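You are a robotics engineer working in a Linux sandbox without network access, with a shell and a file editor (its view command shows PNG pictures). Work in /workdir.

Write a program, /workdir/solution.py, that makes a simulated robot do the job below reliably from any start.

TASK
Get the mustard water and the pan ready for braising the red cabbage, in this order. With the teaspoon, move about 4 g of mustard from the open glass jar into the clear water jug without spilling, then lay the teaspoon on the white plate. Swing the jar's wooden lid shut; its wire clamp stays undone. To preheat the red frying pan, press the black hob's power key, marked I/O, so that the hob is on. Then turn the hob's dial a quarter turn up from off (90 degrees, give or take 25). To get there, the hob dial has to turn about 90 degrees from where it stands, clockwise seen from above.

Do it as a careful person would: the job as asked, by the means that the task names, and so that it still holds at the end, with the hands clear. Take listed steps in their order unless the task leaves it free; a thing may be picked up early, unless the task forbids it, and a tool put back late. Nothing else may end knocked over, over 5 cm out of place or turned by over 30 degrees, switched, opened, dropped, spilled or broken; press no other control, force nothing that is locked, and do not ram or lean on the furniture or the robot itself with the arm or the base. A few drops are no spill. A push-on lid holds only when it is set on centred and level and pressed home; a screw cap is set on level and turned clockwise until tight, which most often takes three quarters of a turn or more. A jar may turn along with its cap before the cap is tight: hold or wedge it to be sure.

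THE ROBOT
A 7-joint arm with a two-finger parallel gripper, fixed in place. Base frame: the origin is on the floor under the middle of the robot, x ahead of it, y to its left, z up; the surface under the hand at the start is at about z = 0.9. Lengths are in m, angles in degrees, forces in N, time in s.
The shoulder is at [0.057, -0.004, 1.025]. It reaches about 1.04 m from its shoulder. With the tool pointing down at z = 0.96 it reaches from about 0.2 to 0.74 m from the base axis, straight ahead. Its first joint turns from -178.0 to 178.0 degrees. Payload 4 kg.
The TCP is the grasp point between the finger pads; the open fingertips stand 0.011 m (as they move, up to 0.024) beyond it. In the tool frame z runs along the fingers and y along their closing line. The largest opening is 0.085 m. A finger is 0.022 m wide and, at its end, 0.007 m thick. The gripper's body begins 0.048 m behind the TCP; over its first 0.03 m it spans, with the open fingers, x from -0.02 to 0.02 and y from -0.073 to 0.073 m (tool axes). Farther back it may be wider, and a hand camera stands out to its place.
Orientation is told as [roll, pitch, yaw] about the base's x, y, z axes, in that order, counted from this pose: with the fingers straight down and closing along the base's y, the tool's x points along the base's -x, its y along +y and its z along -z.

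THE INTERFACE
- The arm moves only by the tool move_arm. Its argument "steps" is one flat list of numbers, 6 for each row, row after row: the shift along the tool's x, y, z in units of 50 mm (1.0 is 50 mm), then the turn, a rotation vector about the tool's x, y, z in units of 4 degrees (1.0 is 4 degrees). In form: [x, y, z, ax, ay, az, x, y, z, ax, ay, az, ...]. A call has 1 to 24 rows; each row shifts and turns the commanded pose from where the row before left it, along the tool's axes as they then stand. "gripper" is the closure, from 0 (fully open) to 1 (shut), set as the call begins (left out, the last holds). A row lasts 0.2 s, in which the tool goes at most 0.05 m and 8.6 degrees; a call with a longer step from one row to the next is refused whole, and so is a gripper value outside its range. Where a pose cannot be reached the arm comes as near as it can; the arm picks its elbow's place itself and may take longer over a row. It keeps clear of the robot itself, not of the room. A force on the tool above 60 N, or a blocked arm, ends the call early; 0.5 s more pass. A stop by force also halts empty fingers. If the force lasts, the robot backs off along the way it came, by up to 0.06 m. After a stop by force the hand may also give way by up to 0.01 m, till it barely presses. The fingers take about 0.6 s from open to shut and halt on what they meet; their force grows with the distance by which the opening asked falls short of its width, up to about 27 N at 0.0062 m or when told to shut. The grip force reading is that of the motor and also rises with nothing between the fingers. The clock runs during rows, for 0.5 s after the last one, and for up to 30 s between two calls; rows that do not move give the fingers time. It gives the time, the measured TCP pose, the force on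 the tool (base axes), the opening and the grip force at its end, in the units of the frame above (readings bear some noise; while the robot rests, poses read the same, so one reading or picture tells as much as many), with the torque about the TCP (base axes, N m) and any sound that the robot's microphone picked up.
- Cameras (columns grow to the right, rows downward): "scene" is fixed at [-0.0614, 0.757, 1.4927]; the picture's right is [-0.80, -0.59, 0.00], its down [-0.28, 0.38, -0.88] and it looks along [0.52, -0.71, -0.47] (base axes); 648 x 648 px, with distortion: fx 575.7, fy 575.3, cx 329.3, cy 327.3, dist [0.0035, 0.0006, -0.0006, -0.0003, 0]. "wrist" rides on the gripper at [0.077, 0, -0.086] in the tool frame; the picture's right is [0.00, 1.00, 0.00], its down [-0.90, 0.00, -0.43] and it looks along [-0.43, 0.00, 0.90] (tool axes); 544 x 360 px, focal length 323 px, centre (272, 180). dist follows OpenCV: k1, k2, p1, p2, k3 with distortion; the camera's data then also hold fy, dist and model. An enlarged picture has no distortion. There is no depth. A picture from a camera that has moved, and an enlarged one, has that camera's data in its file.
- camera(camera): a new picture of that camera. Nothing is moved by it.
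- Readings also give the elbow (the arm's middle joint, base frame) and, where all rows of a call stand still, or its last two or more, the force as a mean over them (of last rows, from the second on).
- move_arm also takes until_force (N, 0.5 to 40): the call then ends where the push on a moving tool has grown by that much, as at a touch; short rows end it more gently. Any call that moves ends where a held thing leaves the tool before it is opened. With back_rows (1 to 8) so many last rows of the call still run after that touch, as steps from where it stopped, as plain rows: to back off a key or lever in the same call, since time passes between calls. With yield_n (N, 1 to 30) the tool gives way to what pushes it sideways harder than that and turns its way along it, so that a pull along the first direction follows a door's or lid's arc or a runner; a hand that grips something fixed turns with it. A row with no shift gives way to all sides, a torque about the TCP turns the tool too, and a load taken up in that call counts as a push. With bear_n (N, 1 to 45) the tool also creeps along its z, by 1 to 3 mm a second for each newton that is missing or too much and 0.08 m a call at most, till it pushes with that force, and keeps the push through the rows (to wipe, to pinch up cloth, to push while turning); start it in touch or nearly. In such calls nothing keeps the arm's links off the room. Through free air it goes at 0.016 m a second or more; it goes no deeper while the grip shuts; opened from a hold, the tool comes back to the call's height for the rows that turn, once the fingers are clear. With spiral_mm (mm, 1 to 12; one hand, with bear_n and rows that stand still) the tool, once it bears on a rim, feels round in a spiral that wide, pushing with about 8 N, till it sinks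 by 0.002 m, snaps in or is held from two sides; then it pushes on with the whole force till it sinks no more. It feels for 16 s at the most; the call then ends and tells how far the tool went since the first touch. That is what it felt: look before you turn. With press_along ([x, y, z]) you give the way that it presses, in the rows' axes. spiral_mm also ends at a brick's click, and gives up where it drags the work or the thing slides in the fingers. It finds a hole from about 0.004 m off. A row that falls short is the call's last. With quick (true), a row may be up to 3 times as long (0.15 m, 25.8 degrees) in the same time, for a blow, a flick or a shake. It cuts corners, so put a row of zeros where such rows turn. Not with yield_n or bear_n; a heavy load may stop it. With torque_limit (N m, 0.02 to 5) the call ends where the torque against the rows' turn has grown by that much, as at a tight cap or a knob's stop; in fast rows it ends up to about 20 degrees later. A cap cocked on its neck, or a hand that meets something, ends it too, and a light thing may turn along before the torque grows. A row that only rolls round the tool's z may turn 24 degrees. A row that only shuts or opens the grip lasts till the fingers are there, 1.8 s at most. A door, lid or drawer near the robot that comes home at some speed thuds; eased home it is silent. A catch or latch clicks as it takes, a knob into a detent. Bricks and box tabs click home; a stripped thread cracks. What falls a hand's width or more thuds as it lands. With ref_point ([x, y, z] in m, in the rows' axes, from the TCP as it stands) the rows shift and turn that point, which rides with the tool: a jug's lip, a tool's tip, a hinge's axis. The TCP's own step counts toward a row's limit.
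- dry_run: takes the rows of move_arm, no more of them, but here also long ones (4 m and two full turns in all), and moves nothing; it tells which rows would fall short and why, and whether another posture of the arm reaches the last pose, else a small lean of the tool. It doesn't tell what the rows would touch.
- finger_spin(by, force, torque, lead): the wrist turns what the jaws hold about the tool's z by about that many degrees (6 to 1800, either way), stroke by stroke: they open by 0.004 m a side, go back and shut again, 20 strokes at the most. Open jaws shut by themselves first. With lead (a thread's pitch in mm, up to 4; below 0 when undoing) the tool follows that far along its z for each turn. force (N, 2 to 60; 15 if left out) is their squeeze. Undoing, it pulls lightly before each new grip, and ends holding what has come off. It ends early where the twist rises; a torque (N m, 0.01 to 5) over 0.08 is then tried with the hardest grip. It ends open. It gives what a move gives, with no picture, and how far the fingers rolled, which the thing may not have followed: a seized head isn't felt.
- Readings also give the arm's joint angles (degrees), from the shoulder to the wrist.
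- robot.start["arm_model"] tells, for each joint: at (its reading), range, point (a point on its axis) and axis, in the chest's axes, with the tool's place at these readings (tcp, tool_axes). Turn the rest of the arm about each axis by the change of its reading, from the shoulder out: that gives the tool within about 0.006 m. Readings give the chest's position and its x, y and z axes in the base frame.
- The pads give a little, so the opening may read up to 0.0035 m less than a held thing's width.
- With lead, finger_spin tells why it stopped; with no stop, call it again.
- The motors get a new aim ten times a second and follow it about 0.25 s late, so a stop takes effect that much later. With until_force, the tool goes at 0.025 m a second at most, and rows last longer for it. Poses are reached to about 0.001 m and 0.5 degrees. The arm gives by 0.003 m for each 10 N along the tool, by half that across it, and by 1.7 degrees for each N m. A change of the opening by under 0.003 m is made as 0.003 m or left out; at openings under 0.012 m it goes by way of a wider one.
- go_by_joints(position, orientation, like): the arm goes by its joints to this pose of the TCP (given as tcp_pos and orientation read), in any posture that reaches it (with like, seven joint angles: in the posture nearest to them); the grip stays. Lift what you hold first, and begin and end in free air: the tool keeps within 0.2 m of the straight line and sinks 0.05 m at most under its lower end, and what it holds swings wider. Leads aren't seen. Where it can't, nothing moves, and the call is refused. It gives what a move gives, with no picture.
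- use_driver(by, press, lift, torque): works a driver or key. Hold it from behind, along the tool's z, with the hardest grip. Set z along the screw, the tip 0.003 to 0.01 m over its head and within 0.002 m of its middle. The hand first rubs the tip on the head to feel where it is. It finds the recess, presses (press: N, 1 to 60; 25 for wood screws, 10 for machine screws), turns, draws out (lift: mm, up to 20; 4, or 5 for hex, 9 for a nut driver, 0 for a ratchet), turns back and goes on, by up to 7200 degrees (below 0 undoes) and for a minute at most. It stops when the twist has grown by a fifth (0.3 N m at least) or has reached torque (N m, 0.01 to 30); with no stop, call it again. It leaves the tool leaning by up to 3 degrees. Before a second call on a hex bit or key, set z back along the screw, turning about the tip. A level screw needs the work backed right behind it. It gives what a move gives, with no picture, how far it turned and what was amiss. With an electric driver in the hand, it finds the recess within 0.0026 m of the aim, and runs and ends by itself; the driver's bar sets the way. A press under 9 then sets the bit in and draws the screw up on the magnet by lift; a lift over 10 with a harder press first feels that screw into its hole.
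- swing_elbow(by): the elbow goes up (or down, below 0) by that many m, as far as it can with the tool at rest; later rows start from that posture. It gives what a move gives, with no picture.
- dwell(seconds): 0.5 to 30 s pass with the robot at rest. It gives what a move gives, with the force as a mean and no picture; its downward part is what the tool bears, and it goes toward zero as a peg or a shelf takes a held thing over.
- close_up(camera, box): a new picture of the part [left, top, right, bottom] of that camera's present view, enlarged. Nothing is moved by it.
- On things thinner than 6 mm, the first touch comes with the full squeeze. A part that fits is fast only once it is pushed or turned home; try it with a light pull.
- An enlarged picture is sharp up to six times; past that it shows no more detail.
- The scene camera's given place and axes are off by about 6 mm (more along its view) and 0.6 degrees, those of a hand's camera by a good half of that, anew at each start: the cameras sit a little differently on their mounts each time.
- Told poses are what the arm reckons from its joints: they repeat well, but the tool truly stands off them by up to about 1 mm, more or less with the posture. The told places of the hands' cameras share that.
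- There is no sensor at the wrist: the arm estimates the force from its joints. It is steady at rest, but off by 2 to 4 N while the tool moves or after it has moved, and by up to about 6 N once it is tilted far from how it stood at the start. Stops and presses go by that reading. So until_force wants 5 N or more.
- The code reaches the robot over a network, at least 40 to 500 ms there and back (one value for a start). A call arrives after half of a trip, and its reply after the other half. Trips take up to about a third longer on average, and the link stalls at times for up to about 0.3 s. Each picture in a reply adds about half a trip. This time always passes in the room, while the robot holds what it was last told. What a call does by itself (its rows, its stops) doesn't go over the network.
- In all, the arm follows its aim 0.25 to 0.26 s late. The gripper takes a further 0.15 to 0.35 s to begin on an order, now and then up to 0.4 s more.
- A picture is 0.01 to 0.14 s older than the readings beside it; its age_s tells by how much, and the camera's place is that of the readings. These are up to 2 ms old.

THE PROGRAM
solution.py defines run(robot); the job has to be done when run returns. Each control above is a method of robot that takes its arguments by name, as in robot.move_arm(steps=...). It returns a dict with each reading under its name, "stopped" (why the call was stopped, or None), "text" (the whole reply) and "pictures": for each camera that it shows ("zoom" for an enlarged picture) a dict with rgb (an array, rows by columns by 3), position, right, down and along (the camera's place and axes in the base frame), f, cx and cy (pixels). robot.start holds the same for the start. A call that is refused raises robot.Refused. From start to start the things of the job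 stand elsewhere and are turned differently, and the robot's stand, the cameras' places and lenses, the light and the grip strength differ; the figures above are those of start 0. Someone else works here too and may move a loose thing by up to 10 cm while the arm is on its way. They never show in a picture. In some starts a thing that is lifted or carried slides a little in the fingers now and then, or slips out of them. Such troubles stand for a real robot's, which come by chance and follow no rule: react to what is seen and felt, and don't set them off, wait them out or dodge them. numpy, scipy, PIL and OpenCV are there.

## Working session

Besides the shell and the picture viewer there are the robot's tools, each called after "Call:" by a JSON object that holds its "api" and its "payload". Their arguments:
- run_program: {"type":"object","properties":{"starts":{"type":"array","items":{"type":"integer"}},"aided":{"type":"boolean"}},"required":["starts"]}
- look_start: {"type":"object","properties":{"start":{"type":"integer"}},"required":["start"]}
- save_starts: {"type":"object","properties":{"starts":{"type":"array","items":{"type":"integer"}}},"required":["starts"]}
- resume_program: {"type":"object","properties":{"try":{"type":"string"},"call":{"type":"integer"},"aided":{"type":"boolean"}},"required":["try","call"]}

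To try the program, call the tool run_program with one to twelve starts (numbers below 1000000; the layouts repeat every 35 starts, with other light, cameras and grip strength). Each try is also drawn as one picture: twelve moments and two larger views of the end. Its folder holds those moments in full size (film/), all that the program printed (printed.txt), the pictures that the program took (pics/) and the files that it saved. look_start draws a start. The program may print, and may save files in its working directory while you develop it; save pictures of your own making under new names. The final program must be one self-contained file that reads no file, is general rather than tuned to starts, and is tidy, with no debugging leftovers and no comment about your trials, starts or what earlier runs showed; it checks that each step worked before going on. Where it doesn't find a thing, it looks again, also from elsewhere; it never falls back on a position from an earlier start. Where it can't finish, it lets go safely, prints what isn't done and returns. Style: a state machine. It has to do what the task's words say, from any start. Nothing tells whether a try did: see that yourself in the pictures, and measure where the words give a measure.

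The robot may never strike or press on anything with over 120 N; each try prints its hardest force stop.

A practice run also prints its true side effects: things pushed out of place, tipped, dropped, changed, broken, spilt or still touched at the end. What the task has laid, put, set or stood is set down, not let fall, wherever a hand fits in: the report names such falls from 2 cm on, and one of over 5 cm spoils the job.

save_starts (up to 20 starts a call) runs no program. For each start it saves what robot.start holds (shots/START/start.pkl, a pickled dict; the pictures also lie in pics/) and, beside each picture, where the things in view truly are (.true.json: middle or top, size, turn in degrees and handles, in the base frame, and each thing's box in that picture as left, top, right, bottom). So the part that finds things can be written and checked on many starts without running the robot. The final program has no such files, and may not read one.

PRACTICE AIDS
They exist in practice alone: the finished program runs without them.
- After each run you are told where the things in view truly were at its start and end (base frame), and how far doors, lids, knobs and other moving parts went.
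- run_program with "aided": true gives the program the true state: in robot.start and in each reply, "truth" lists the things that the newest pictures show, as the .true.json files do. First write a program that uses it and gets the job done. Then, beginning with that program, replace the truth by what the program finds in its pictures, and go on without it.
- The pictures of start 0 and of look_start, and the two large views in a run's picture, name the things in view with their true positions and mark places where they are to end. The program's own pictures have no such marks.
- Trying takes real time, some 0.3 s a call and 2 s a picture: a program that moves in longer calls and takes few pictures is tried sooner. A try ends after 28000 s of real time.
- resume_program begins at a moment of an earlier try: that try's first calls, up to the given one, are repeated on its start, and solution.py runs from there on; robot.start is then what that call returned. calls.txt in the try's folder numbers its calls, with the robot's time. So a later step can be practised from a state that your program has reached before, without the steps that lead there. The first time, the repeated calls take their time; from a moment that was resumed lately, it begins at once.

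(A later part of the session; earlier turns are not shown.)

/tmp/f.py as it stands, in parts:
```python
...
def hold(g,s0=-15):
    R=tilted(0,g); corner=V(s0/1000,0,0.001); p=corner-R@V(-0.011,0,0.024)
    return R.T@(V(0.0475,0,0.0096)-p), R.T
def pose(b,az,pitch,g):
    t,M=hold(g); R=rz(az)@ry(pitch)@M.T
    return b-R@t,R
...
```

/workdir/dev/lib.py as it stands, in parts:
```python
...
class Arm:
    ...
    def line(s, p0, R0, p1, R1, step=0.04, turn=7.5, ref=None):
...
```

```bash
mkdir -p /workdir/src; cd /workdir/src; cat > base.py <<'E'
"""Mustard into the water jug, teaspoon onto the plate, jar lid shut, hob on, dial a quarter turn up.

A state machine (class Job) drives the arm. Every thing is found with the wrist camera and is looked at again right
before it is touched. Lengths are in metres and angles in degrees, in the base frame, unless a comment says otherwise.
"""
from collections import Counter, namedtuple

import cv2
import numpy as np
from scipy import ndimage
from scipy.spatial.transform import Rotation

MM = 0.001
COUNTER = 0.9


class Trouble(Exception):
    """A step did not go as it should."""


# ---------------------------------------------------------------------------------------------------------- geometry

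def vec(*values):
    return np.array(values, float)


UP = vec(0, 0, 1)
ORIGIN = vec(0, 0, 0)


def turn(axis, angle):
    return Rotation.from_euler(axis, angle, degrees=True).as_matrix()


def heading(angle):
    return vec(np.cos(np.radians(angle)), np.sin(np.radians(angle)), 0)


def angle_of(direction):
    return np.degrees(np.arctan2(direction[1], direction[0]))


def wrap(angle):
    return (angle + 180) % 360 - 180


def angle_between(R0, R1):
    return np.degrees(Rotation.from_matrix(R0.T @ R1).magnitude())


def at_height(point, z):
    return vec(point[0], point[1], z)


def apart(a, b):
    """Distance between two points, seen from above."""
    return np.hypot(a[0] - b[0], a[1] - b[1])


class Pose(namedtuple('Pose', 'p R')):
    """A place and the axes (as columns) of a frame."""

    def __matmul__(self, other):
        return Pose(self.p + self.R @ other.p, self.R @ other.R)

    def inverse(self):
        return Pose(-self.R.T @ self.p, self.R.T)

    def apply(self, points):
        return points @ self.R.T + self.p

    def shifted(self, by):
        return Pose(self.p + by, self.R)

    @property
    def yaw(self):
        """Where the frame's x axis points, seen from above."""
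        return angle_of(self.R[:, 0])


def lying(point, yaw, pitch=0):
    """An upright frame whose x axis points to yaw and dips by pitch."""
    return Pose(np.asarray(point, float), turn('z', yaw) @ turn('y', pitch))


def hand(part, point, yaw, lean):
    """The tool pose that has part (tool frame) at point, the fingers leaning toward yaw and the camera above them."""
    R = turn('z', yaw) @ turn('y', -lean) @ turn('x', 180)
    return Pose(point - R @ part, R)


# ----------------------------------------------------------------------------------------------------------- the arm

SHOULDER = vec(0.06, 0, 1.025)
UPPER_ARM, FOREARM, WRIST_TO_TCP = 0.421, 0.314, 0.31
MAST = (vec(-0.05, 0.17, 1.6), 0.05)             # top and radius of the mast on the robot's stand
TOOL_DOWN = np.diag([-1.0, 1.0, -1.0])
FINGERTIP = vec(0, 0, 0.024)                     # tool frame, fingers nearly shut
LOWER_CORNER = vec(-0.011, 0, 0.024)
LENS = vec(0.077, 0, -0.086)
LENS_TILT = 25.5
TRAVEL_HEIGHT = 1.11                             # nothing within reach stands this high

# Balls (tool frame; radius) that cover the fingers, the gripper, the camera and the last link.
TOOL_BALLS = [((0, 0, 0.01), 0.03), ((0, 0, -0.05), 0.06), ((0, 0, -0.1), 0.06), ((0.077, 0, -0.086), 0.045),
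              ((0, 0, -0.15), 0.048), ((0, 0, -0.2), 0.048), ((0, 0, -0.25), 0.048), ((0, 0, -0.31), 0.055)]


def bearing(point):
    return angle_of(point - SHOULDER)


def posture(tool):
    """Joint angles, elbow and wrist for a tool pose with the elbow up."""
    wrist = tool.p - WRIST_TO_TCP * tool.R[:, 2]
    span = wrist - SHOULDER
    bend = np.arccos(np.clip((span @ span - UPPER_ARM ** 2 - FOREARM ** 2) / (2 * UPPER_ARM * FOREARM), -1, 1))
    lift = np.arctan2(np.hypot(*span[:2]), span[2]) - np.arctan2(FOREARM * np.sin(bend),
                                                                UPPER_ARM + FOREARM * np.cos(bend))
    elbow = SHOULDER + UPPER_ARM * (np.sin(lift) * heading(bearing(wrist)) + np.cos(lift) * UP)
    forearm = lying(elbow, bearing(wrist), np.degrees(lift + bend)).R
    a, b, c = Rotation.from_matrix(forearm.T @ tool.R @ turn('z', 180)).as_euler('ZYZ', degrees=True)
    return vec(bearing(wrist), np.degrees(lift), 0, np.degrees(bend), -a, b, -c), elbow, wrist


def ease(tool, obstacles=()):
    """How far a pose is from joint limits and from obstacles (top, radius): 1 is ample, below 0 is out of bounds."""
    joints, elbow, wrist = posture(tool)
    margins = [(joints[1] + 25) / 15, (joints[3] - 18) / 20, (140 - joints[3]) / 12, (112 - joints[5]) / 15,
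               (120 - abs(joints[0])) / 20, (160 - abs(joints[4])) / 30, (160 - abs(joints[6])) / 30]
    links = np.vstack([np.linspace(wrist, elbow, 6), np.linspace(elbow, SHOULDER, 6)])
    centres = np.vstack([tool.apply(np.array([ball for ball, _ in TOOL_BALLS])), links])
    radii = np.r_[[radius for _, radius in TOOL_BALLS], np.full(len(links), 0.05)]
    for top, radius in [MAST, *obstacles]:
        aside = np.maximum(np.linalg.norm(centres[:, :2] - top[:2], axis=1) - radius, 0)
        margins.append((np.hypot(aside, np.maximum(centres[:, 2] - top[2], 0)) - radii).min() / 0.03)
    return min(1.0, *margins)


def divide(length, step):
    return int(np.ceil(abs(length) / step))


def straight(start, end, step, spin, pivot=ORIGIN):
    """Poses, one to a row, that take the point pivot (tool frame) along a straight line."""
    a, b = start.apply(pivot), end.apply(pivot)
    twist = Rotation.from_matrix(start.R.T @ end.R).as_rotvec()
    rows = max(1, divide(np.linalg.norm(b - a) + np.linalg.norm(twist) * np.linalg.norm(pivot), step),
               divide(np.degrees(np.linalg.norm(twist)), spin))
    shares = np.arange(1, rows + 1) / rows
    axes = [start.R @ Rotation.from_rotvec(twist * share).as_matrix() for share in shares]
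    return [Pose(a + (b - a) * share - R @ pivot, R) for share, R in zip(shares, axes)]


def around(start, end, step, spin, pivot, roll):
    """Poses that swing the point pivot around the first joint; roll is the last joint's angle at the start."""
    def polar(pose, near):
        point = pose.apply(pivot)
        yaw = angle_of(pose.R[:, 1]) + 90
        offset = near + wrap(yaw - bearing(point) - near)
        return vec(apart(point, SHOULDER), bearing(point), point[2], offset), turn('z', -yaw) @ pose.R

    (a, lean_a), (b, lean_b) = polar(start, roll), polar(end, 0)
    twist = Rotation.from_matrix(lean_a.T @ lean_b).as_rotvec()

    def pose_at(share):
        radius, swing, z, offset = a + (b - a) * share
        R = turn('z', swing + offset) @ lean_a @ Rotation.from_rotvec(twist * share).as_matrix()
        return Pose(at_height(SHOULDER + radius * heading(swing), z) - R @ pivot, R)

    probes = [pose_at(share) for share in np.linspace(0, 1, 11)]
    rows = max(max(divide(10 * np.linalg.norm(u.p - v.p), step), divide(10 * angle_between(u.R, v.R), spin), 1)
               for u, v in zip(probes, probes[1:]))
    return [pose_at(row / rows) for row in range(1, rows + 1)]


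class Arm:
    """The robot's moves, told as poses in the base frame."""

    ROWS = 24

    def __init__(self, robot):
        self.robot = robot
        self.note(robot.start)

    def note(self, reply):
        R = Rotation.from_euler('xyz', reply['orientation'], degrees=True).as_matrix() @ TOOL_DOWN
        self.pose = Pose(np.array(reply['tcp_pos'], float), R)
        self.width, self.joints = reply['width'], reply['joint angles']
        self.stopped, self.text = reply['stopped'], reply['text']

    def steps(self, poses):
        moves = [a.inverse() @ b for a, b in zip([self.pose, *poses], poses)]
        rows = [np.r_[move.p / 0.05, Rotation.from_matrix(move.R).as_rotvec(degrees=True) / 4] for move in moves]
        return np.concatenate(rows).tolist()

    def is_at(self, pose, within, degrees):
        return np.linalg.norm(self.pose.p - pose.p) < within and angle_between(self.pose.R, pose.R) < degrees

    def follow(self, poses, **options):
        """Run through the poses, 0.2 s each."""
        for first in range(0, len(poses), self.ROWS):
            part = poses[first:first + self.ROWS]
            self.note(self.robot.move_arm(steps=self.steps(part), **options))
            if self.stopped or not self.is_at(part[-1], 8 * MM, 1.8):
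                raise Trouble('the arm did not get there: %s' % (self.stopped or 'it fell short'))

    def move(self, pose, step=0.035, spin=6.5, pivot=ORIGIN, **options):
        self.follow(straight(self.pose, pose, step, spin, pivot) + [pose], **options)

    def settle(self, pose):
        """Take out what is left of the error after a move."""
        if not self.is_at(pose, 0.5 * MM, 0.4):
            self.move(pose)

    def swing(self, pose, step=0.04, spin=6.5, pivot=ORIGIN, by_joints=True):
        """A long move through free air; by the joints where the direct way would run into a limit."""
        poses = around(self.pose, pose, step, spin, pivot, self.joints[6])
        probes = poses[::-divide(len(poses), self.ROWS)][::-1]
        if 'would fall short' not in self.robot.dry_run(steps=self.steps(probes)):
            self.follow(poses + [pose])
        elif by_joints:
            orientation = Rotation.from_matrix(pose.R @ TOOL_DOWN).as_euler('xyz', degrees=True)
            self.note(self.robot.go_by_joints(position=pose.p.tolist(), orientation=orientation.tolist(),
                                              like=posture(pose)[0].tolist()))
            if self.stopped:
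                raise Trouble('the arm did not get there: %s' % self.stopped)
        else:
            raise Trouble('the arm has no smooth way there')

    def touch(self, way, force=6):
        """Go slowly along way until the tool meets something; tell whether it did."""
        poses = straight(self.pose, self.pose.shifted(way), max(2.5 * MM, np.linalg.norm(way) / 23), 1)
        self.note(self.robot.move_arm(steps=self.steps(poses), until_force=force))
        return bool(self.stopped)

    def grip(self, closure, rows=5):
        self.note(self.robot.move_arm(steps=[0.0] * 6 * rows, gripper=closure))

    def wait(self, seconds):
        self.note(self.robot.dwell(seconds=seconds))

E
cd /workdir; python3 - <<'E'
exec(open('src/base.py').read())
import importlib.util
L={}; exec(open('dev/lib.py').read(),L)
h=hand(ORIGIN,vec(.5,.2,1),30,40); print(np.abs(h.R-L['tilted'](30,40)).max(), posture(h)[0], L['posture'](h.p,h.R), ease(h), angle_of(h.R[:,1])+90)
E
```

```text
2.220446049250313e-16 [ 20.5712   6.6059   0.     124.3285 -32.8228  11.2021  39.5726] (array([ 20.5818,   6.5606,   0.    , 124.268 , -32.5087,  11.2868,  39.2453]), np.float64(0.35620886249911965)) 1.0 29.999999999999993
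```

```bash
cd /workdir; cat > dev/a1.py <<'E'
import pickle, json
np.set_printoptions(precision=4, suppress=True, linewidth=200)
BOWL_HEIGHT = 9.6 * MM
JAR_RIM, JUG_RIM, PLATE_TOP, PANEL = COUNTER + 0.113, COUNTER + 0.145, COUNTER + 0.02, COUNTER + 0.052
SIGHT = vec(-np.sin(np.radians(LENS_TILT)), 0, np.cos(np.radians(LENS_TILT)))
LOG = open('log.txt', 'w')
def log(*a): print(*a, file=LOG, flush=True)

class Aided:
    def __init__(s, robot):
        s.robot = robot; s.arm = Arm(robot); s.T = {}; s.n = 0; s.lean = 60
        s.learn(robot.start)
        note = s.arm.note
        def logged(r):
            note(r); log('  t', r['t'], s.arm.pose.p, 'q', r['joint angles'], 'w', r['width'], 'F', r['force'], r['stopped'] or '', [l for l in r['text'].split('\n') if 'heard' in l or 'short' in l] or '')
        s.arm.note = logged
    def learn(s, r):
        for t in r.get('truth') or []:
            old = s.T.get(t['name'])
            if old and apart(vec(*old['centre']), vec(*t['centre'])) > 0.004 and t['name'] != 'teaspoon': log('MOVED', t['name'], old['centre'], t['centre'], old.get('yaw'), t.get('yaw'))
            s.T[t['name']] = t
    def snap(s, name, point=None, size=None, cam='wrist'):
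        if point is None: r = s.robot.camera(camera=cam); pic = r['pictures'][cam]
        else:
            if cam == 'wrist':
                tool = s.arm.pose; c = tool.inverse().apply(point) - LENS
                z = c @ SIGHT; u = 272 + 323.4 * c[1] / z; v = 180 + 323.4 * (c @ vec(-SIGHT[2], 0, SIGHT[0])) / z
                h = min(180, max(30, size / 2 * 323.4 / z)); w = h * 544 / 360
                u = np.clip(u, w, 544 - w); v = np.clip(v, h, 360 - h)
            else:
                c = s.robot.start['pictures']['scene']; d = point - c['position']; z = d @ c['along']
                u = c['cx'] + c['f'] * (d @ c['right']) / z; v = c['cy'] + c['f'] * (d @ c['down']) / z; w = h = size / 2 * c['f'] / z
                u = np.clip(u, w, 648 - w); v = np.clip(v, h, 648 - h)
            r = s.robot.close_up(camera=cam, box=[int(u - w), int(v - h), int(u + w), int(v + h)]); pic = r['pictures']['zoom']
        s.learn(r); s.n += 1; name = '%02d_%s' % (s.n, name)
        cv2.imwrite(name + '.png', pic['rgb'][:, :, ::-1])
        pickle.dump(dict(pic=pic, p=s.arm.pose.p, R=s.arm.pose.R, truth=list(s.T.values()), fresh=[t['name'] for t in r.get('truth') or []], width=s.arm.width), open(name + '.pkl', 'wb'))
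        log(name, {k: s.T['teaspoon'].get(k) for k in ('centre', 'yaw', 'tilt')} if 'teaspoon' in s.T else '')
    def spoon(s):
        t = s.T['teaspoon']; Q = lying(vec(*t['centre']), t['yaw'], t['tilt'])
        return Q @ Pose(vec(0.0475, 0, 0.0026), np.eye(3))
    def jar(s): t = s.T['clip-top mustard jar']; return lying(at_height(t['centre'], JAR_RIM), t['yaw'])
    def jug(s): return at_height(s.T['water jug']['centre'], JUG_RIM)
    def plate(s): return at_height(s.T['side plate']['centre'], PLATE_TOP)
    def obstacles(s): return [(s.jug(), 0.11), (at_height(s.jar().p, 1.07), 0.1)]
    def rise(s, below=0.0):
        a = s.arm
        if a.pose.p[2] < TRAVEL_HEIGHT + below: a.move(Pose(at_height(a.pose.p, TRAVEL_HEIGHT + below + 0.005), a.pose.R))
    def view(s, point, dist):
        options = [hand(LENS + dist * SIGHT, point, bearing(point), lean) for lean in np.arange(5.5, 60, 2)]
        pose = max(options, key=lambda t: min(ease(t), 0.5) - 0.1 * np.linalg.norm(t.R @ SIGHT + UP))
        s.rise(); s.arm.swing(pose)
    def survey(s):
        for az, lean in ((50, 42), (5, 42), (-40, 42), (-40, 22), (5, 22), (50, 22)):
            s.arm.swing(hand(LENS, at_height(SHOULDER + 0.42 * heading(az), 1.48), az, lean)); s.snap('look')
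    def grasp_pose(s, spoon): return hand(LOWER_CORNER, spoon.apply(vec(-0.0625, 0, -BOWL_HEIGHT + MM)), spoon.yaw, s.lean)
    def stage(s):
        a = s.arm; sp = s.spoon(); mid = sp.apply(vec(-0.0525, 0, 0)); jar = s.jar().p
        best = None
        for share in np.linspace(0, 1, 9):
            spot = at_height(mid + (jar - mid) * share, mid[2])
            if (share and apart(spot, jar) < 0.22) or (share and apart(spot, s.jug()) < 0.19): continue
            for yaw in range(-180, 180, 10):
                goal = lying(spot + 0.0525 * heading(yaw), yaw)
                score = ease(s.grasp_pose(goal), s.obstacles()) - apart(spot, mid) - abs(wrap(yaw - sp.yaw)) / 1000
                if best is None or score > best[0]: best = score, spot, yaw
        _, spot, yaw = best; by = wrap(yaw - sp.yaw); log('stage', mid, sp.yaw, '->', best)
        first = min((sp.yaw, sp.yaw + 180), key=lambda h: max(abs(wrap(h - bearing(mid))), abs(wrap(h + by - bearing(spot)))) + 500 * (abs(wrap(h - bearing(mid)) + by - wrap(bearing(spot) - bearing(mid))) > 170))
        pick = hand(FINGERTIP, at_height(mid, COUNTER + 2 * MM), first, 0); put = hand(FINGERTIP, at_height(spot, COUNTER + 2 * MM), first + by, 0)
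        a.swing(Pose(at_height(pick.p, TRAVEL_HEIGHT), pick.R)); a.move(pick.shifted(0.05 * UP)); s.snap('pick')
        if apart(s.spoon().p, sp.p) > 0.005: log('SPOON MOVED'); s.rise(); return
        a.move(pick.shifted(0.008 * UP), gripper=0.7); a.touch(-0.015 * UP); z = a.pose.p[2] + 2 * MM; log('touch', a.pose.p[2] - 0.924)
        a.move(a.pose.shifted(2 * MM * UP)); a.grip(1.0); a.move(a.pose.shifted(0.015 * UP), step=0.01); s.snap('picked')
        a.swing(Pose(at_height(put.p, z + 0.015), put.R), step=0.02, by_joints=False); s.snap('carried')
        a.move(Pose(at_height(put.p, z), put.R), step=0.005); a.grip(0.7); a.move(a.pose.shifted(0.03 * UP)); a.move(a.pose.shifted(0.17 * UP), gripper=0.0)
    def take(s):
        a = s.arm
        for attempt in range(5):
            mid = s.spoon().apply(vec(-0.0475, 0, 0)); s.view(mid, 0.33); s.snap('spoon'); s.snap('spoon_z', mid, 0.18)
            sp = s.spoon(); g = s.grasp_pose(sp); e = ease(g, s.obstacles()); log('ease', e, posture(g)[0])
            if e < 0.3: s.stage(); continue
            a.swing(Pose(at_height(g.p, TRAVEL_HEIGHT + 0.02), g.R)); a.move(g.shifted(0.04 * UP)); s.snap('hover')
            if apart(s.spoon().p, sp.p) > 0.005: log('SPOON MOVED'); s.rise(); continue
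            a.move(g.shifted(0.007 * UP), gripper=0.7); a.touch(-0.015 * UP); log('touch', a.pose.p - g.p)
            a.move(a.pose.shifted(2 * MM * UP)); a.grip(1.0)
            s.snap('gripped', sp.apply(vec(-0.015, 0, 0)), 0.07)
            s.hold = a.pose.inverse() @ s.spoon(); log('hold', s.hold.p, a.width)
            a.move(a.pose.shifted(0.05 * UP), step=0.015); s.inhand('lifted')
            if a.width > 0.004: return
            a.grip(0); s.rise()
    def inhand(s, name, size=0.07):
        s.snap(name, (s.arm.pose @ s.hold).apply(vec(-0.012, 0, 0)), size)
        rel = (s.arm.pose @ s.hold).inverse() @ s.spoon()
        log('slide', rel.p * 1000, Rotation.from_matrix(rel.R).as_rotvec(degrees=True).round(1))
    def tool(s, spoon): return spoon @ s.hold.inverse()
    def plan(s):
        jar, jug = s.jar(), s.jug(); best = None
        for side in (-1, 1):
            def at_jar(yaw): return min(ease(s.tool(lying(jar.p + z * UP, yaw, pitch)), [(s.jug(), 0.11)]) for z, pitch in ((0.03, 38), (0.04, 0))) - abs(wrap(yaw - bearing(jar.p)) - side * 22) / 100 - max(0, abs(wrap(yaw - jar.yaw - 90)) - 30) / 20
            def at_jug(yaw): return min(ease(s.tool(lying(jug + z * UP, yaw, pitch))) for z, pitch in ((0.04, 0), (-0.01, 75))) - abs(wrap(yaw - bearing(jug)) - side * 50) / 300
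            y0 = max(bearing(jar.p) + side * np.arange(0, 50, 5), key=at_jar); y1 = max(bearing(jug) + side * np.arange(20, 100, 5), key=at_jug)
            score = min(at_jar(y0), at_jug(y1)); log('plan', side, y0, y1, at_jar(y0), at_jug(y1))
            if best is None or score > best[0]: best = score, y0, y1
        return best[1:]
    def scoop(s, depth):
        a = s.arm; yaw, s.jug_yaw = s.plan(); s.jar_yaw = yaw
        a.move(Pose(at_height(a.pose.p, TRAVEL_HEIGHT), a.pose.R), step=0.025)
        for k in range(3):
            jar = s.jar(); at = lambda x, z, pitch: s.tool(lying(jar.p + x * MM * heading(yaw) + z * MM * UP, yaw, pitch))
            a.swing(at(-30, 80, 30), step=0.025, pivot=s.hold.p); s.snap('before_jar'); s.inhand('before_jar_z', 0.12)
            a.move(at(0, 35, 38), step=0.015, pivot=s.hold.p); a.settle(at(0, 35, 38)); s.inhand('over_jar', 0.1)
            if apart(jar.p, s.jar().p) < 0.003: break
        deep = 3.5 * (depth - 10) / 9
        a.move(at(deep, -depth, 38), step=0.006, pivot=s.hold.p); a.wait(1.0); s.inhand('dipped', 0.1)
        way = [(2, -15, 35), (1.5, -12, 30), (1, -9, 25), (0.5, -6, 20), (0, -3, 15), (0, 2, 11), (-1, 7, 5), (0, 14, 0), (0, 22, 0), (0, 30, 0), (0, 35, 0), (0, 35, 0)]
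        a.follow([at(*w) for w in way if w[1] > -depth]); a.wait(1.0); s.inhand('scooped', 0.055)
    def dump(s):
        a = s.arm; P = s.jar().p - 0.2 * heading(s.jar_yaw - 30)
        a.move(a.pose.shifted(0.03 * UP), step=0.01)
        a.move(s.tool(lying(at_height(P, 1.08), s.jar_yaw - 15, 0)), step=0.015, pivot=s.hold.p); s.inhand('level', 0.055)
        a.move(s.tool(lying(at_height(P, 0.95), s.jar_yaw - 15, 30)), step=0.015, pivot=s.hold.p)
        a.move(s.tool(lying(at_height(P, 0.94), s.jar_yaw - 15, 80)), step=0.015, pivot=s.hold.p); a.wait(3); s.inhand('dumped', 0.12)
    def pour(s):
        a = s.arm; yaw = s.jug_yaw
        a.move(Pose(at_height(a.pose.p, a.pose.p[2] + 0.045), a.pose.R), step=0.01)
        jug = s.jug()
        a.swing(s.tool(lying(jug + 0.045 * UP - 0.05 * heading(yaw), yaw)), step=0.018, spin=3.5, pivot=s.hold.p, by_joints=False); s.snap('before_jug')
        for k in range(3):
            jug = s.jug()
            a.move(s.tool(lying(jug + 0.035 * UP, yaw)), step=0.012, pivot=s.hold.p); s.snap('over_jug'); s.inhand('over_jug_z', 0.055)
            if apart(jug, s.jug()) < 0.005: break
        a.move(s.tool(lying(jug + 0.012 * UP, yaw, 20)), step=0.012, pivot=s.hold.p); s.snap('in_jug')
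        a.move(s.tool(lying(jug - 0.01 * UP, yaw, 80)), step=0.015, spin=5, pivot=s.hold.p); a.wait(3); s.inhand('poured', 0.055)
        a.move(s.tool(lying(jug + 0.06 * UP, yaw, 45)), step=0.015, pivot=s.hold.p); s.snap('after_jug')
    def lay(s):
        a = s.arm
        for k in range(3):
            plate = s.plate(); obstacles = s.obstacles() + [(at_height(s.T['glass hob']['centre'], 1.04), 0.2)]
            down = lambda yaw, z: s.tool(lying(at_height(plate + 0.0475 * heading(yaw), z), yaw))
            yaw = max(range(-180, 180, 10), key=lambda y: ease(down(y, 0.916), obstacles) - abs(wrap(y - bearing(plate))) / 1000); log('lay', yaw, ease(down(yaw, 0.916), obstacles))
            a.swing(s.tool(lying(at_height(plate, 1.10), yaw, 35)), step=0.025, pivot=s.hold.p); s.snap('before_plate')
            a.move(down(yaw, 0.96), step=0.02, pivot=s.hold.p); s.snap('over_plate'); s.inhand('over_plate_z')
            if apart(plate, s.plate()) < 0.01: break
            a.move(Pose(at_height(a.pose.p, TRAVEL_HEIGHT), a.pose.R))
        a.move(down(yaw, 0.93), step=0.01); a.touch(-0.025 * UP, 5); log('plate touch', (a.pose @ s.hold).p); s.inhand('on_plate')
        a.move(a.pose.shifted(MM * UP)); a.grip(0.7); a.move(a.pose.shifted(0.03 * UP), step=0.015); a.move(Pose(at_height(a.pose.p, TRAVEL_HEIGHT + 0.01), a.pose.R), gripper=0.0)
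        s.view(s.plate(), 0.33); s.snap('laid'); s.snap('laid_z', s.plate(), 0.2)
    def lid(s):
        a = s.arm; s.view(s.jar().p, 0.25); s.snap('jar'); s.snap('jar_z', s.jar().p, 0.16); jar = s.jar()
        def at(angle, u=0.05, w=0.038):
            c, sn = np.cos(np.radians(angle)), np.sin(np.radians(angle))
            return hand(vec(0, 0, 0.018), jar.apply(vec(0.0412 - u * c + w * sn, 0, -0.012 + u * sn + w * c)), jar.yaw + 115, 45)
        out = at(150).shifted(0.04 * jar.R[:, 0])
        a.swing(Pose(at_height(out.p, TRAVEL_HEIGHT), out.R)); s.snap('before_lid'); a.move(out, step=0.02, gripper=1.0); s.snap('at_lid'); s.snap('at_lid_s', jar.p, 0.25, 'scene')
        a.move(at(150), step=0.01)
        a.follow([at(angle) for angle in range(145, 20, -6)]); s.snap('pushed_s', jar.p, 0.25, 'scene')
        s.view(s.jar().p, 0.25); a.grip(0.0); s.snap('shut'); s.snap('shut_z', s.jar().p, 0.16); log('lid', s.T['wooden jar lid']['now'])
    def hob(s):
        a = s.arm; key, dial = vec(*s.T['hob power key']['centre']), vec(*s.T['hob dial']['pivot']); mid = (key + dial) / 2
        s.view(mid, 0.28); s.snap('hob')
        lean = next(l for l in (0, 10, 20, 30) if ease(hand(FINGERTIP, key + 0.03 * UP, bearing(key), l)) > 0.3)
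        press = hand(FINGERTIP if lean == 0 else LOWER_CORNER, key, bearing(key), lean)
        a.move(press.shifted(0.012 * UP), gripper=1.0); a.touch(-0.02 * UP); a.move(a.pose.shifted(0.03 * UP)); a.move(Pose(at_height(a.pose.p, 1.1), a.pose.R), gripper=0.0)
        s.view(mid, 0.28); s.snap('hob_on'); s.snap('hob_on_z', mid, 0.08); s.snap('dial_z', dial, 0.08)
        at = lambda by, lean: hand(vec(0, 0, 0.012), dial + 0.018 * UP, bearing(dial) + 45 - by, lean)
        lean = next(l for l in (10, 15, 20, 25, 30, 35, 40) if min(ease(at(b, l)) for b in (0, 90)) > 0.4); log('dial lean', lean)
        a.move(at(0, lean).shifted(0.04 * UP), gripper=0.35); a.move(at(0, lean), step=0.012); a.grip(1.0); log('dial width', a.width)
        a.follow([at(b, lean) for b in list(range(6, 91, 6)) + [90]]); a.grip(0.35); a.move(a.pose.shifted(0.04 * UP), step=0.015); a.move(Pose(at_height(a.pose.p, TRAVEL_HEIGHT + 0.01), a.pose.R), gripper=0.0)
        s.view(mid, 0.28); s.snap('turned'); s.snap('turned_z', dial, 0.08); log('dial', s.T['hob dial']['now'])
E
cat > dev/m1.py <<'E'
def run(robot):
    s = Aided(robot)
    s.survey()
    s.view(at_height(s.jug(), 0.94), 0.38); s.snap('jug')
    s.view(s.jar().p, 0.25); s.snap('jar'); s.snap('jar_z', s.jar().p, 0.16)
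    s.take(); s.scoop(19); s.pour(); s.lay(); s.lid(); s.hob()
E
cat src/base.py dev/a1.py dev/m1.py > solution.py; python3 -c "import solution"; rm -f log.txt
```

```text
(no output)
```

Call:
{"api": "run_program", "payload": {"starts": [0,3], "aided": true}}

```text
start 0: the program crashed; ended at 211 s after 141 calls; force stops 0; side effects: none; picture: runs/009_start0/film.png
truly, at the start (base frame, m): teaspoon middle [0.26, 0.294, 0.907], turned -101.0 degrees; clip-top mustard jar middle [0.65, 0.351, 0.957], turned -76.0 degrees; water jug middle [0.329, 0.067, 0.972], turned -115.0 degrees; side plate middle [0.344, -0.195, 0.91], turned 3.0 degrees; wooden jar lid middle [0.67, 0.272, 1.022], turned to 125.0 degrees (shut 0.0, open 125.0); hob power key middle [0.587, -0.145, 0.952], slid to -0.0 (shut 0.0, open 0.002); hob dial middle [0.587, -0.335, 0.965], turned to 0.0 degrees (shut 0.0, open 235.0); red frying pan middle [0.746, -0.339, 0.995], turned -108.0 degrees; linen drawer middle [0.406, -0.327, 0.768], slid to 0.0 (shut 0.0, open 0.34); glass hob middle [0.735, -0.25, 0.926], turned -90.0 degrees
truly, at the end (base frame, m): teaspoon middle [0.343, -0.195, 0.913], turned 61.0 degrees; clip-top mustard jar middle [0.65, 0.351, 0.957], turned -75.0 degrees; water jug middle [0.329, 0.067, 0.972], turned -115.0 degrees; side plate middle [0.344, -0.195, 0.91], turned 3.0 degrees; wooden jar lid middle [0.65, 0.35, 1.021], turned to -0.0 degrees (shut 0.0, open 125.0); hob power key middle [0.587, -0.145, 0.952], slid to -0.0 (shut 0.0, open 0.002); hob dial middle [0.587, -0.335, 0.965], turned to 0.0 degrees (shut 0.0, open 235.0); red frying pan middle [0.746, -0.339, 0.995], turned -108.0 degrees; glass hob middle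 [0.735, -0.25, 0.926], turned -90.0 degrees; silicone turner middle [0.647, -0.015, 0.908], turned 180.0 degrees; linen drawer middle [0.406, -0.327, 0.768], slid to 0.0 (shut 0.0, open 0.34); olive oil bottle middle [0.895, -0.51, 1.032], turned 90.0 degrees
truly, parts that move: wooden jar lid turns from 0 (shut) to 125 (open) degrees: 125 at the start, -0 to 125 on the way, -0 at the end; hob power key slides from 0 (shut) to 2 (open) mm: -0 at the start, -0 to 0.9 on the way, -0 at the end; hob dial turns from 0 (shut) to 235 (open) degrees: 0 at the start, 0 to 0 on the way, 0 at the end; linen drawer slides from 0 (shut) to 340 (open) mm: 0 at the start, 0 to 0 on the way, 0 at the end; wire clamp lever turns from 0 (shut) to 155 (open) degrees: 155 at the start, 153 to 155 on the way, 153 at the end; wire clamp loop turns from 0 (shut) to 235 (open) degrees: 235 at the start, 235 to 235 on the way, 235 at the end; wire clamp bow slides from 0 (shut) to 9 (open) mm: -0 at the start, -0 to -0 on the way, -0 at the end; utensil drawer slides from 0 (shut) to 340 (open) mm: 0 at the start, 0 to 0 on the way, 0 at the end
Traceback (most recent call last):
  File "solution.py", line 417, in run
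    s.take(); s.scoop(19); s.pour(); s.lay(); s.lid(); s.hob()
                                                       ~~~~~^^
  File "solution.py", line 409, in hob
    a.move(at(0, lean).shifted(0.04 * UP), gripper=0.35); a.move(at(0, lean), step=0.012); a.grip(1.0); log('dial width', a.width)
    ~~~~~~^^^^^^^^^^^^^^^^^^^^^^^^^^^^^^^^^^^^^^^^^^^^^^
  File "solution.py", line 209, in move
    self.follow(straight(self.pose, pose, step, spin, pivot) + [pose], **options)
    ~~~~~~~~~~~^^^^^^^^^^^^^^^^^^^^^^^^^^^^^^^^^^^^^^^^^^^^^^^^^^^^^^^^^^^^^^^^^^
  File "solution.py", line 206, in follow
    raise Trouble('the arm did not get there: %s' % (self.stopped or 'it fell short'))
<run_path>.Trouble: the arm did not get there: it fell short

start 3: the program crashed; ended at 143 s after 100 calls; force stops 0; side effects: teaspoon is still touched; picture: runs/009_start3/film.png
truly, at the start (base frame, m): teaspoon middle [0.283, 0.319, 0.907], turned 121.0 degrees; clip-top mustard jar middle [0.65, 0.351, 0.957], turned -76.0 degrees; water jug middle [0.344, 0.088, 0.972], turned -54.0 degrees; side plate middle [0.36, -0.311, 0.91], turned -38.0 degrees; wooden jar lid middle [0.67, 0.272, 1.022], turned to 125.0 degrees (shut 0.0, open 125.0); hob power key middle [0.587, -0.145, 0.952], slid to -0.0 (shut 0.0, open 0.002); hob dial middle [0.587, -0.335, 0.965], turned to 0.0 degrees (shut 0.0, open 235.0); silicone turner middle [0.647, -0.015, 0.908], turned 180.0 degrees
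truly, at the end (base frame, m): teaspoon middle [0.324, 0.059, 1.137], turned 57.0 degrees; clip-top mustard jar middle [0.65, 0.351, 0.957], turned -76.0 degrees; water jug middle [0.344, 0.088, 0.972], turned -54.0 degrees; side plate middle [0.36, -0.311, 0.91], turned -38.0 degrees; wooden jar lid middle [0.67, 0.273, 1.022], turned to 125.0 degrees (shut 0.0, open 125.0); hob dial middle [0.587, -0.335, 0.965], turned to 0.0 degrees (shut 0.0, open 235.0); silicone turner middle [0.647, -0.015, 0.908], turned 180.0 degrees; heap of mustard middle [0.595, 0.293, 0.927]; little mustard dish middle [0.595, 0.293, 0.918], turned -93.0 degrees
truly, parts that move: wooden jar lid turns from 0 (shut) to 125 (open) degrees: 125 at the start, 125 to 125 on the way, 125 at the end; hob power key slides from 0 (shut) to 2 (open) mm: -0 at the start, -0 to -0 on the way, -0 at the end; hob dial turns from 0 (shut) to 235 (open) degrees: 0 at the start, 0 to 0 on the way, 0 at the end; wire clamp lever turns from 0 (shut) to 155 (open) degrees: 155 at the start, 153.6 to 155 on the way, 153.6 at the end; wire clamp loop turns from 0 (shut) to 235 (open) degrees: 235 at the start, 235 to 235 on the way, 235 at the end; wire clamp bow slides from 0 (shut) to 9 (open) mm: -0 at the start, -0 to -0 on the way, -0 at the end; utensil drawer slides from 0 (shut) to 340 (open) mm: 0 at the start, 0 to 0 on the way, 0 at the end
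Traceback (most recent call last):
  File "solution.py", line 417, in run
    s.take(); s.scoop(19); s.pour(); s.lay(); s.lid(); s.hob()
                                     ~~~~~^^
  File "solution.py", line 380, in lay
    plate = s.plate(); obstacles = s.obstacles() + [(at_height(s.T['glass hob']['centre'], 1.04), 0.2)]
                                                               ~~~^^^^^^^^^^^^^
KeyError: 'glass hob'
```

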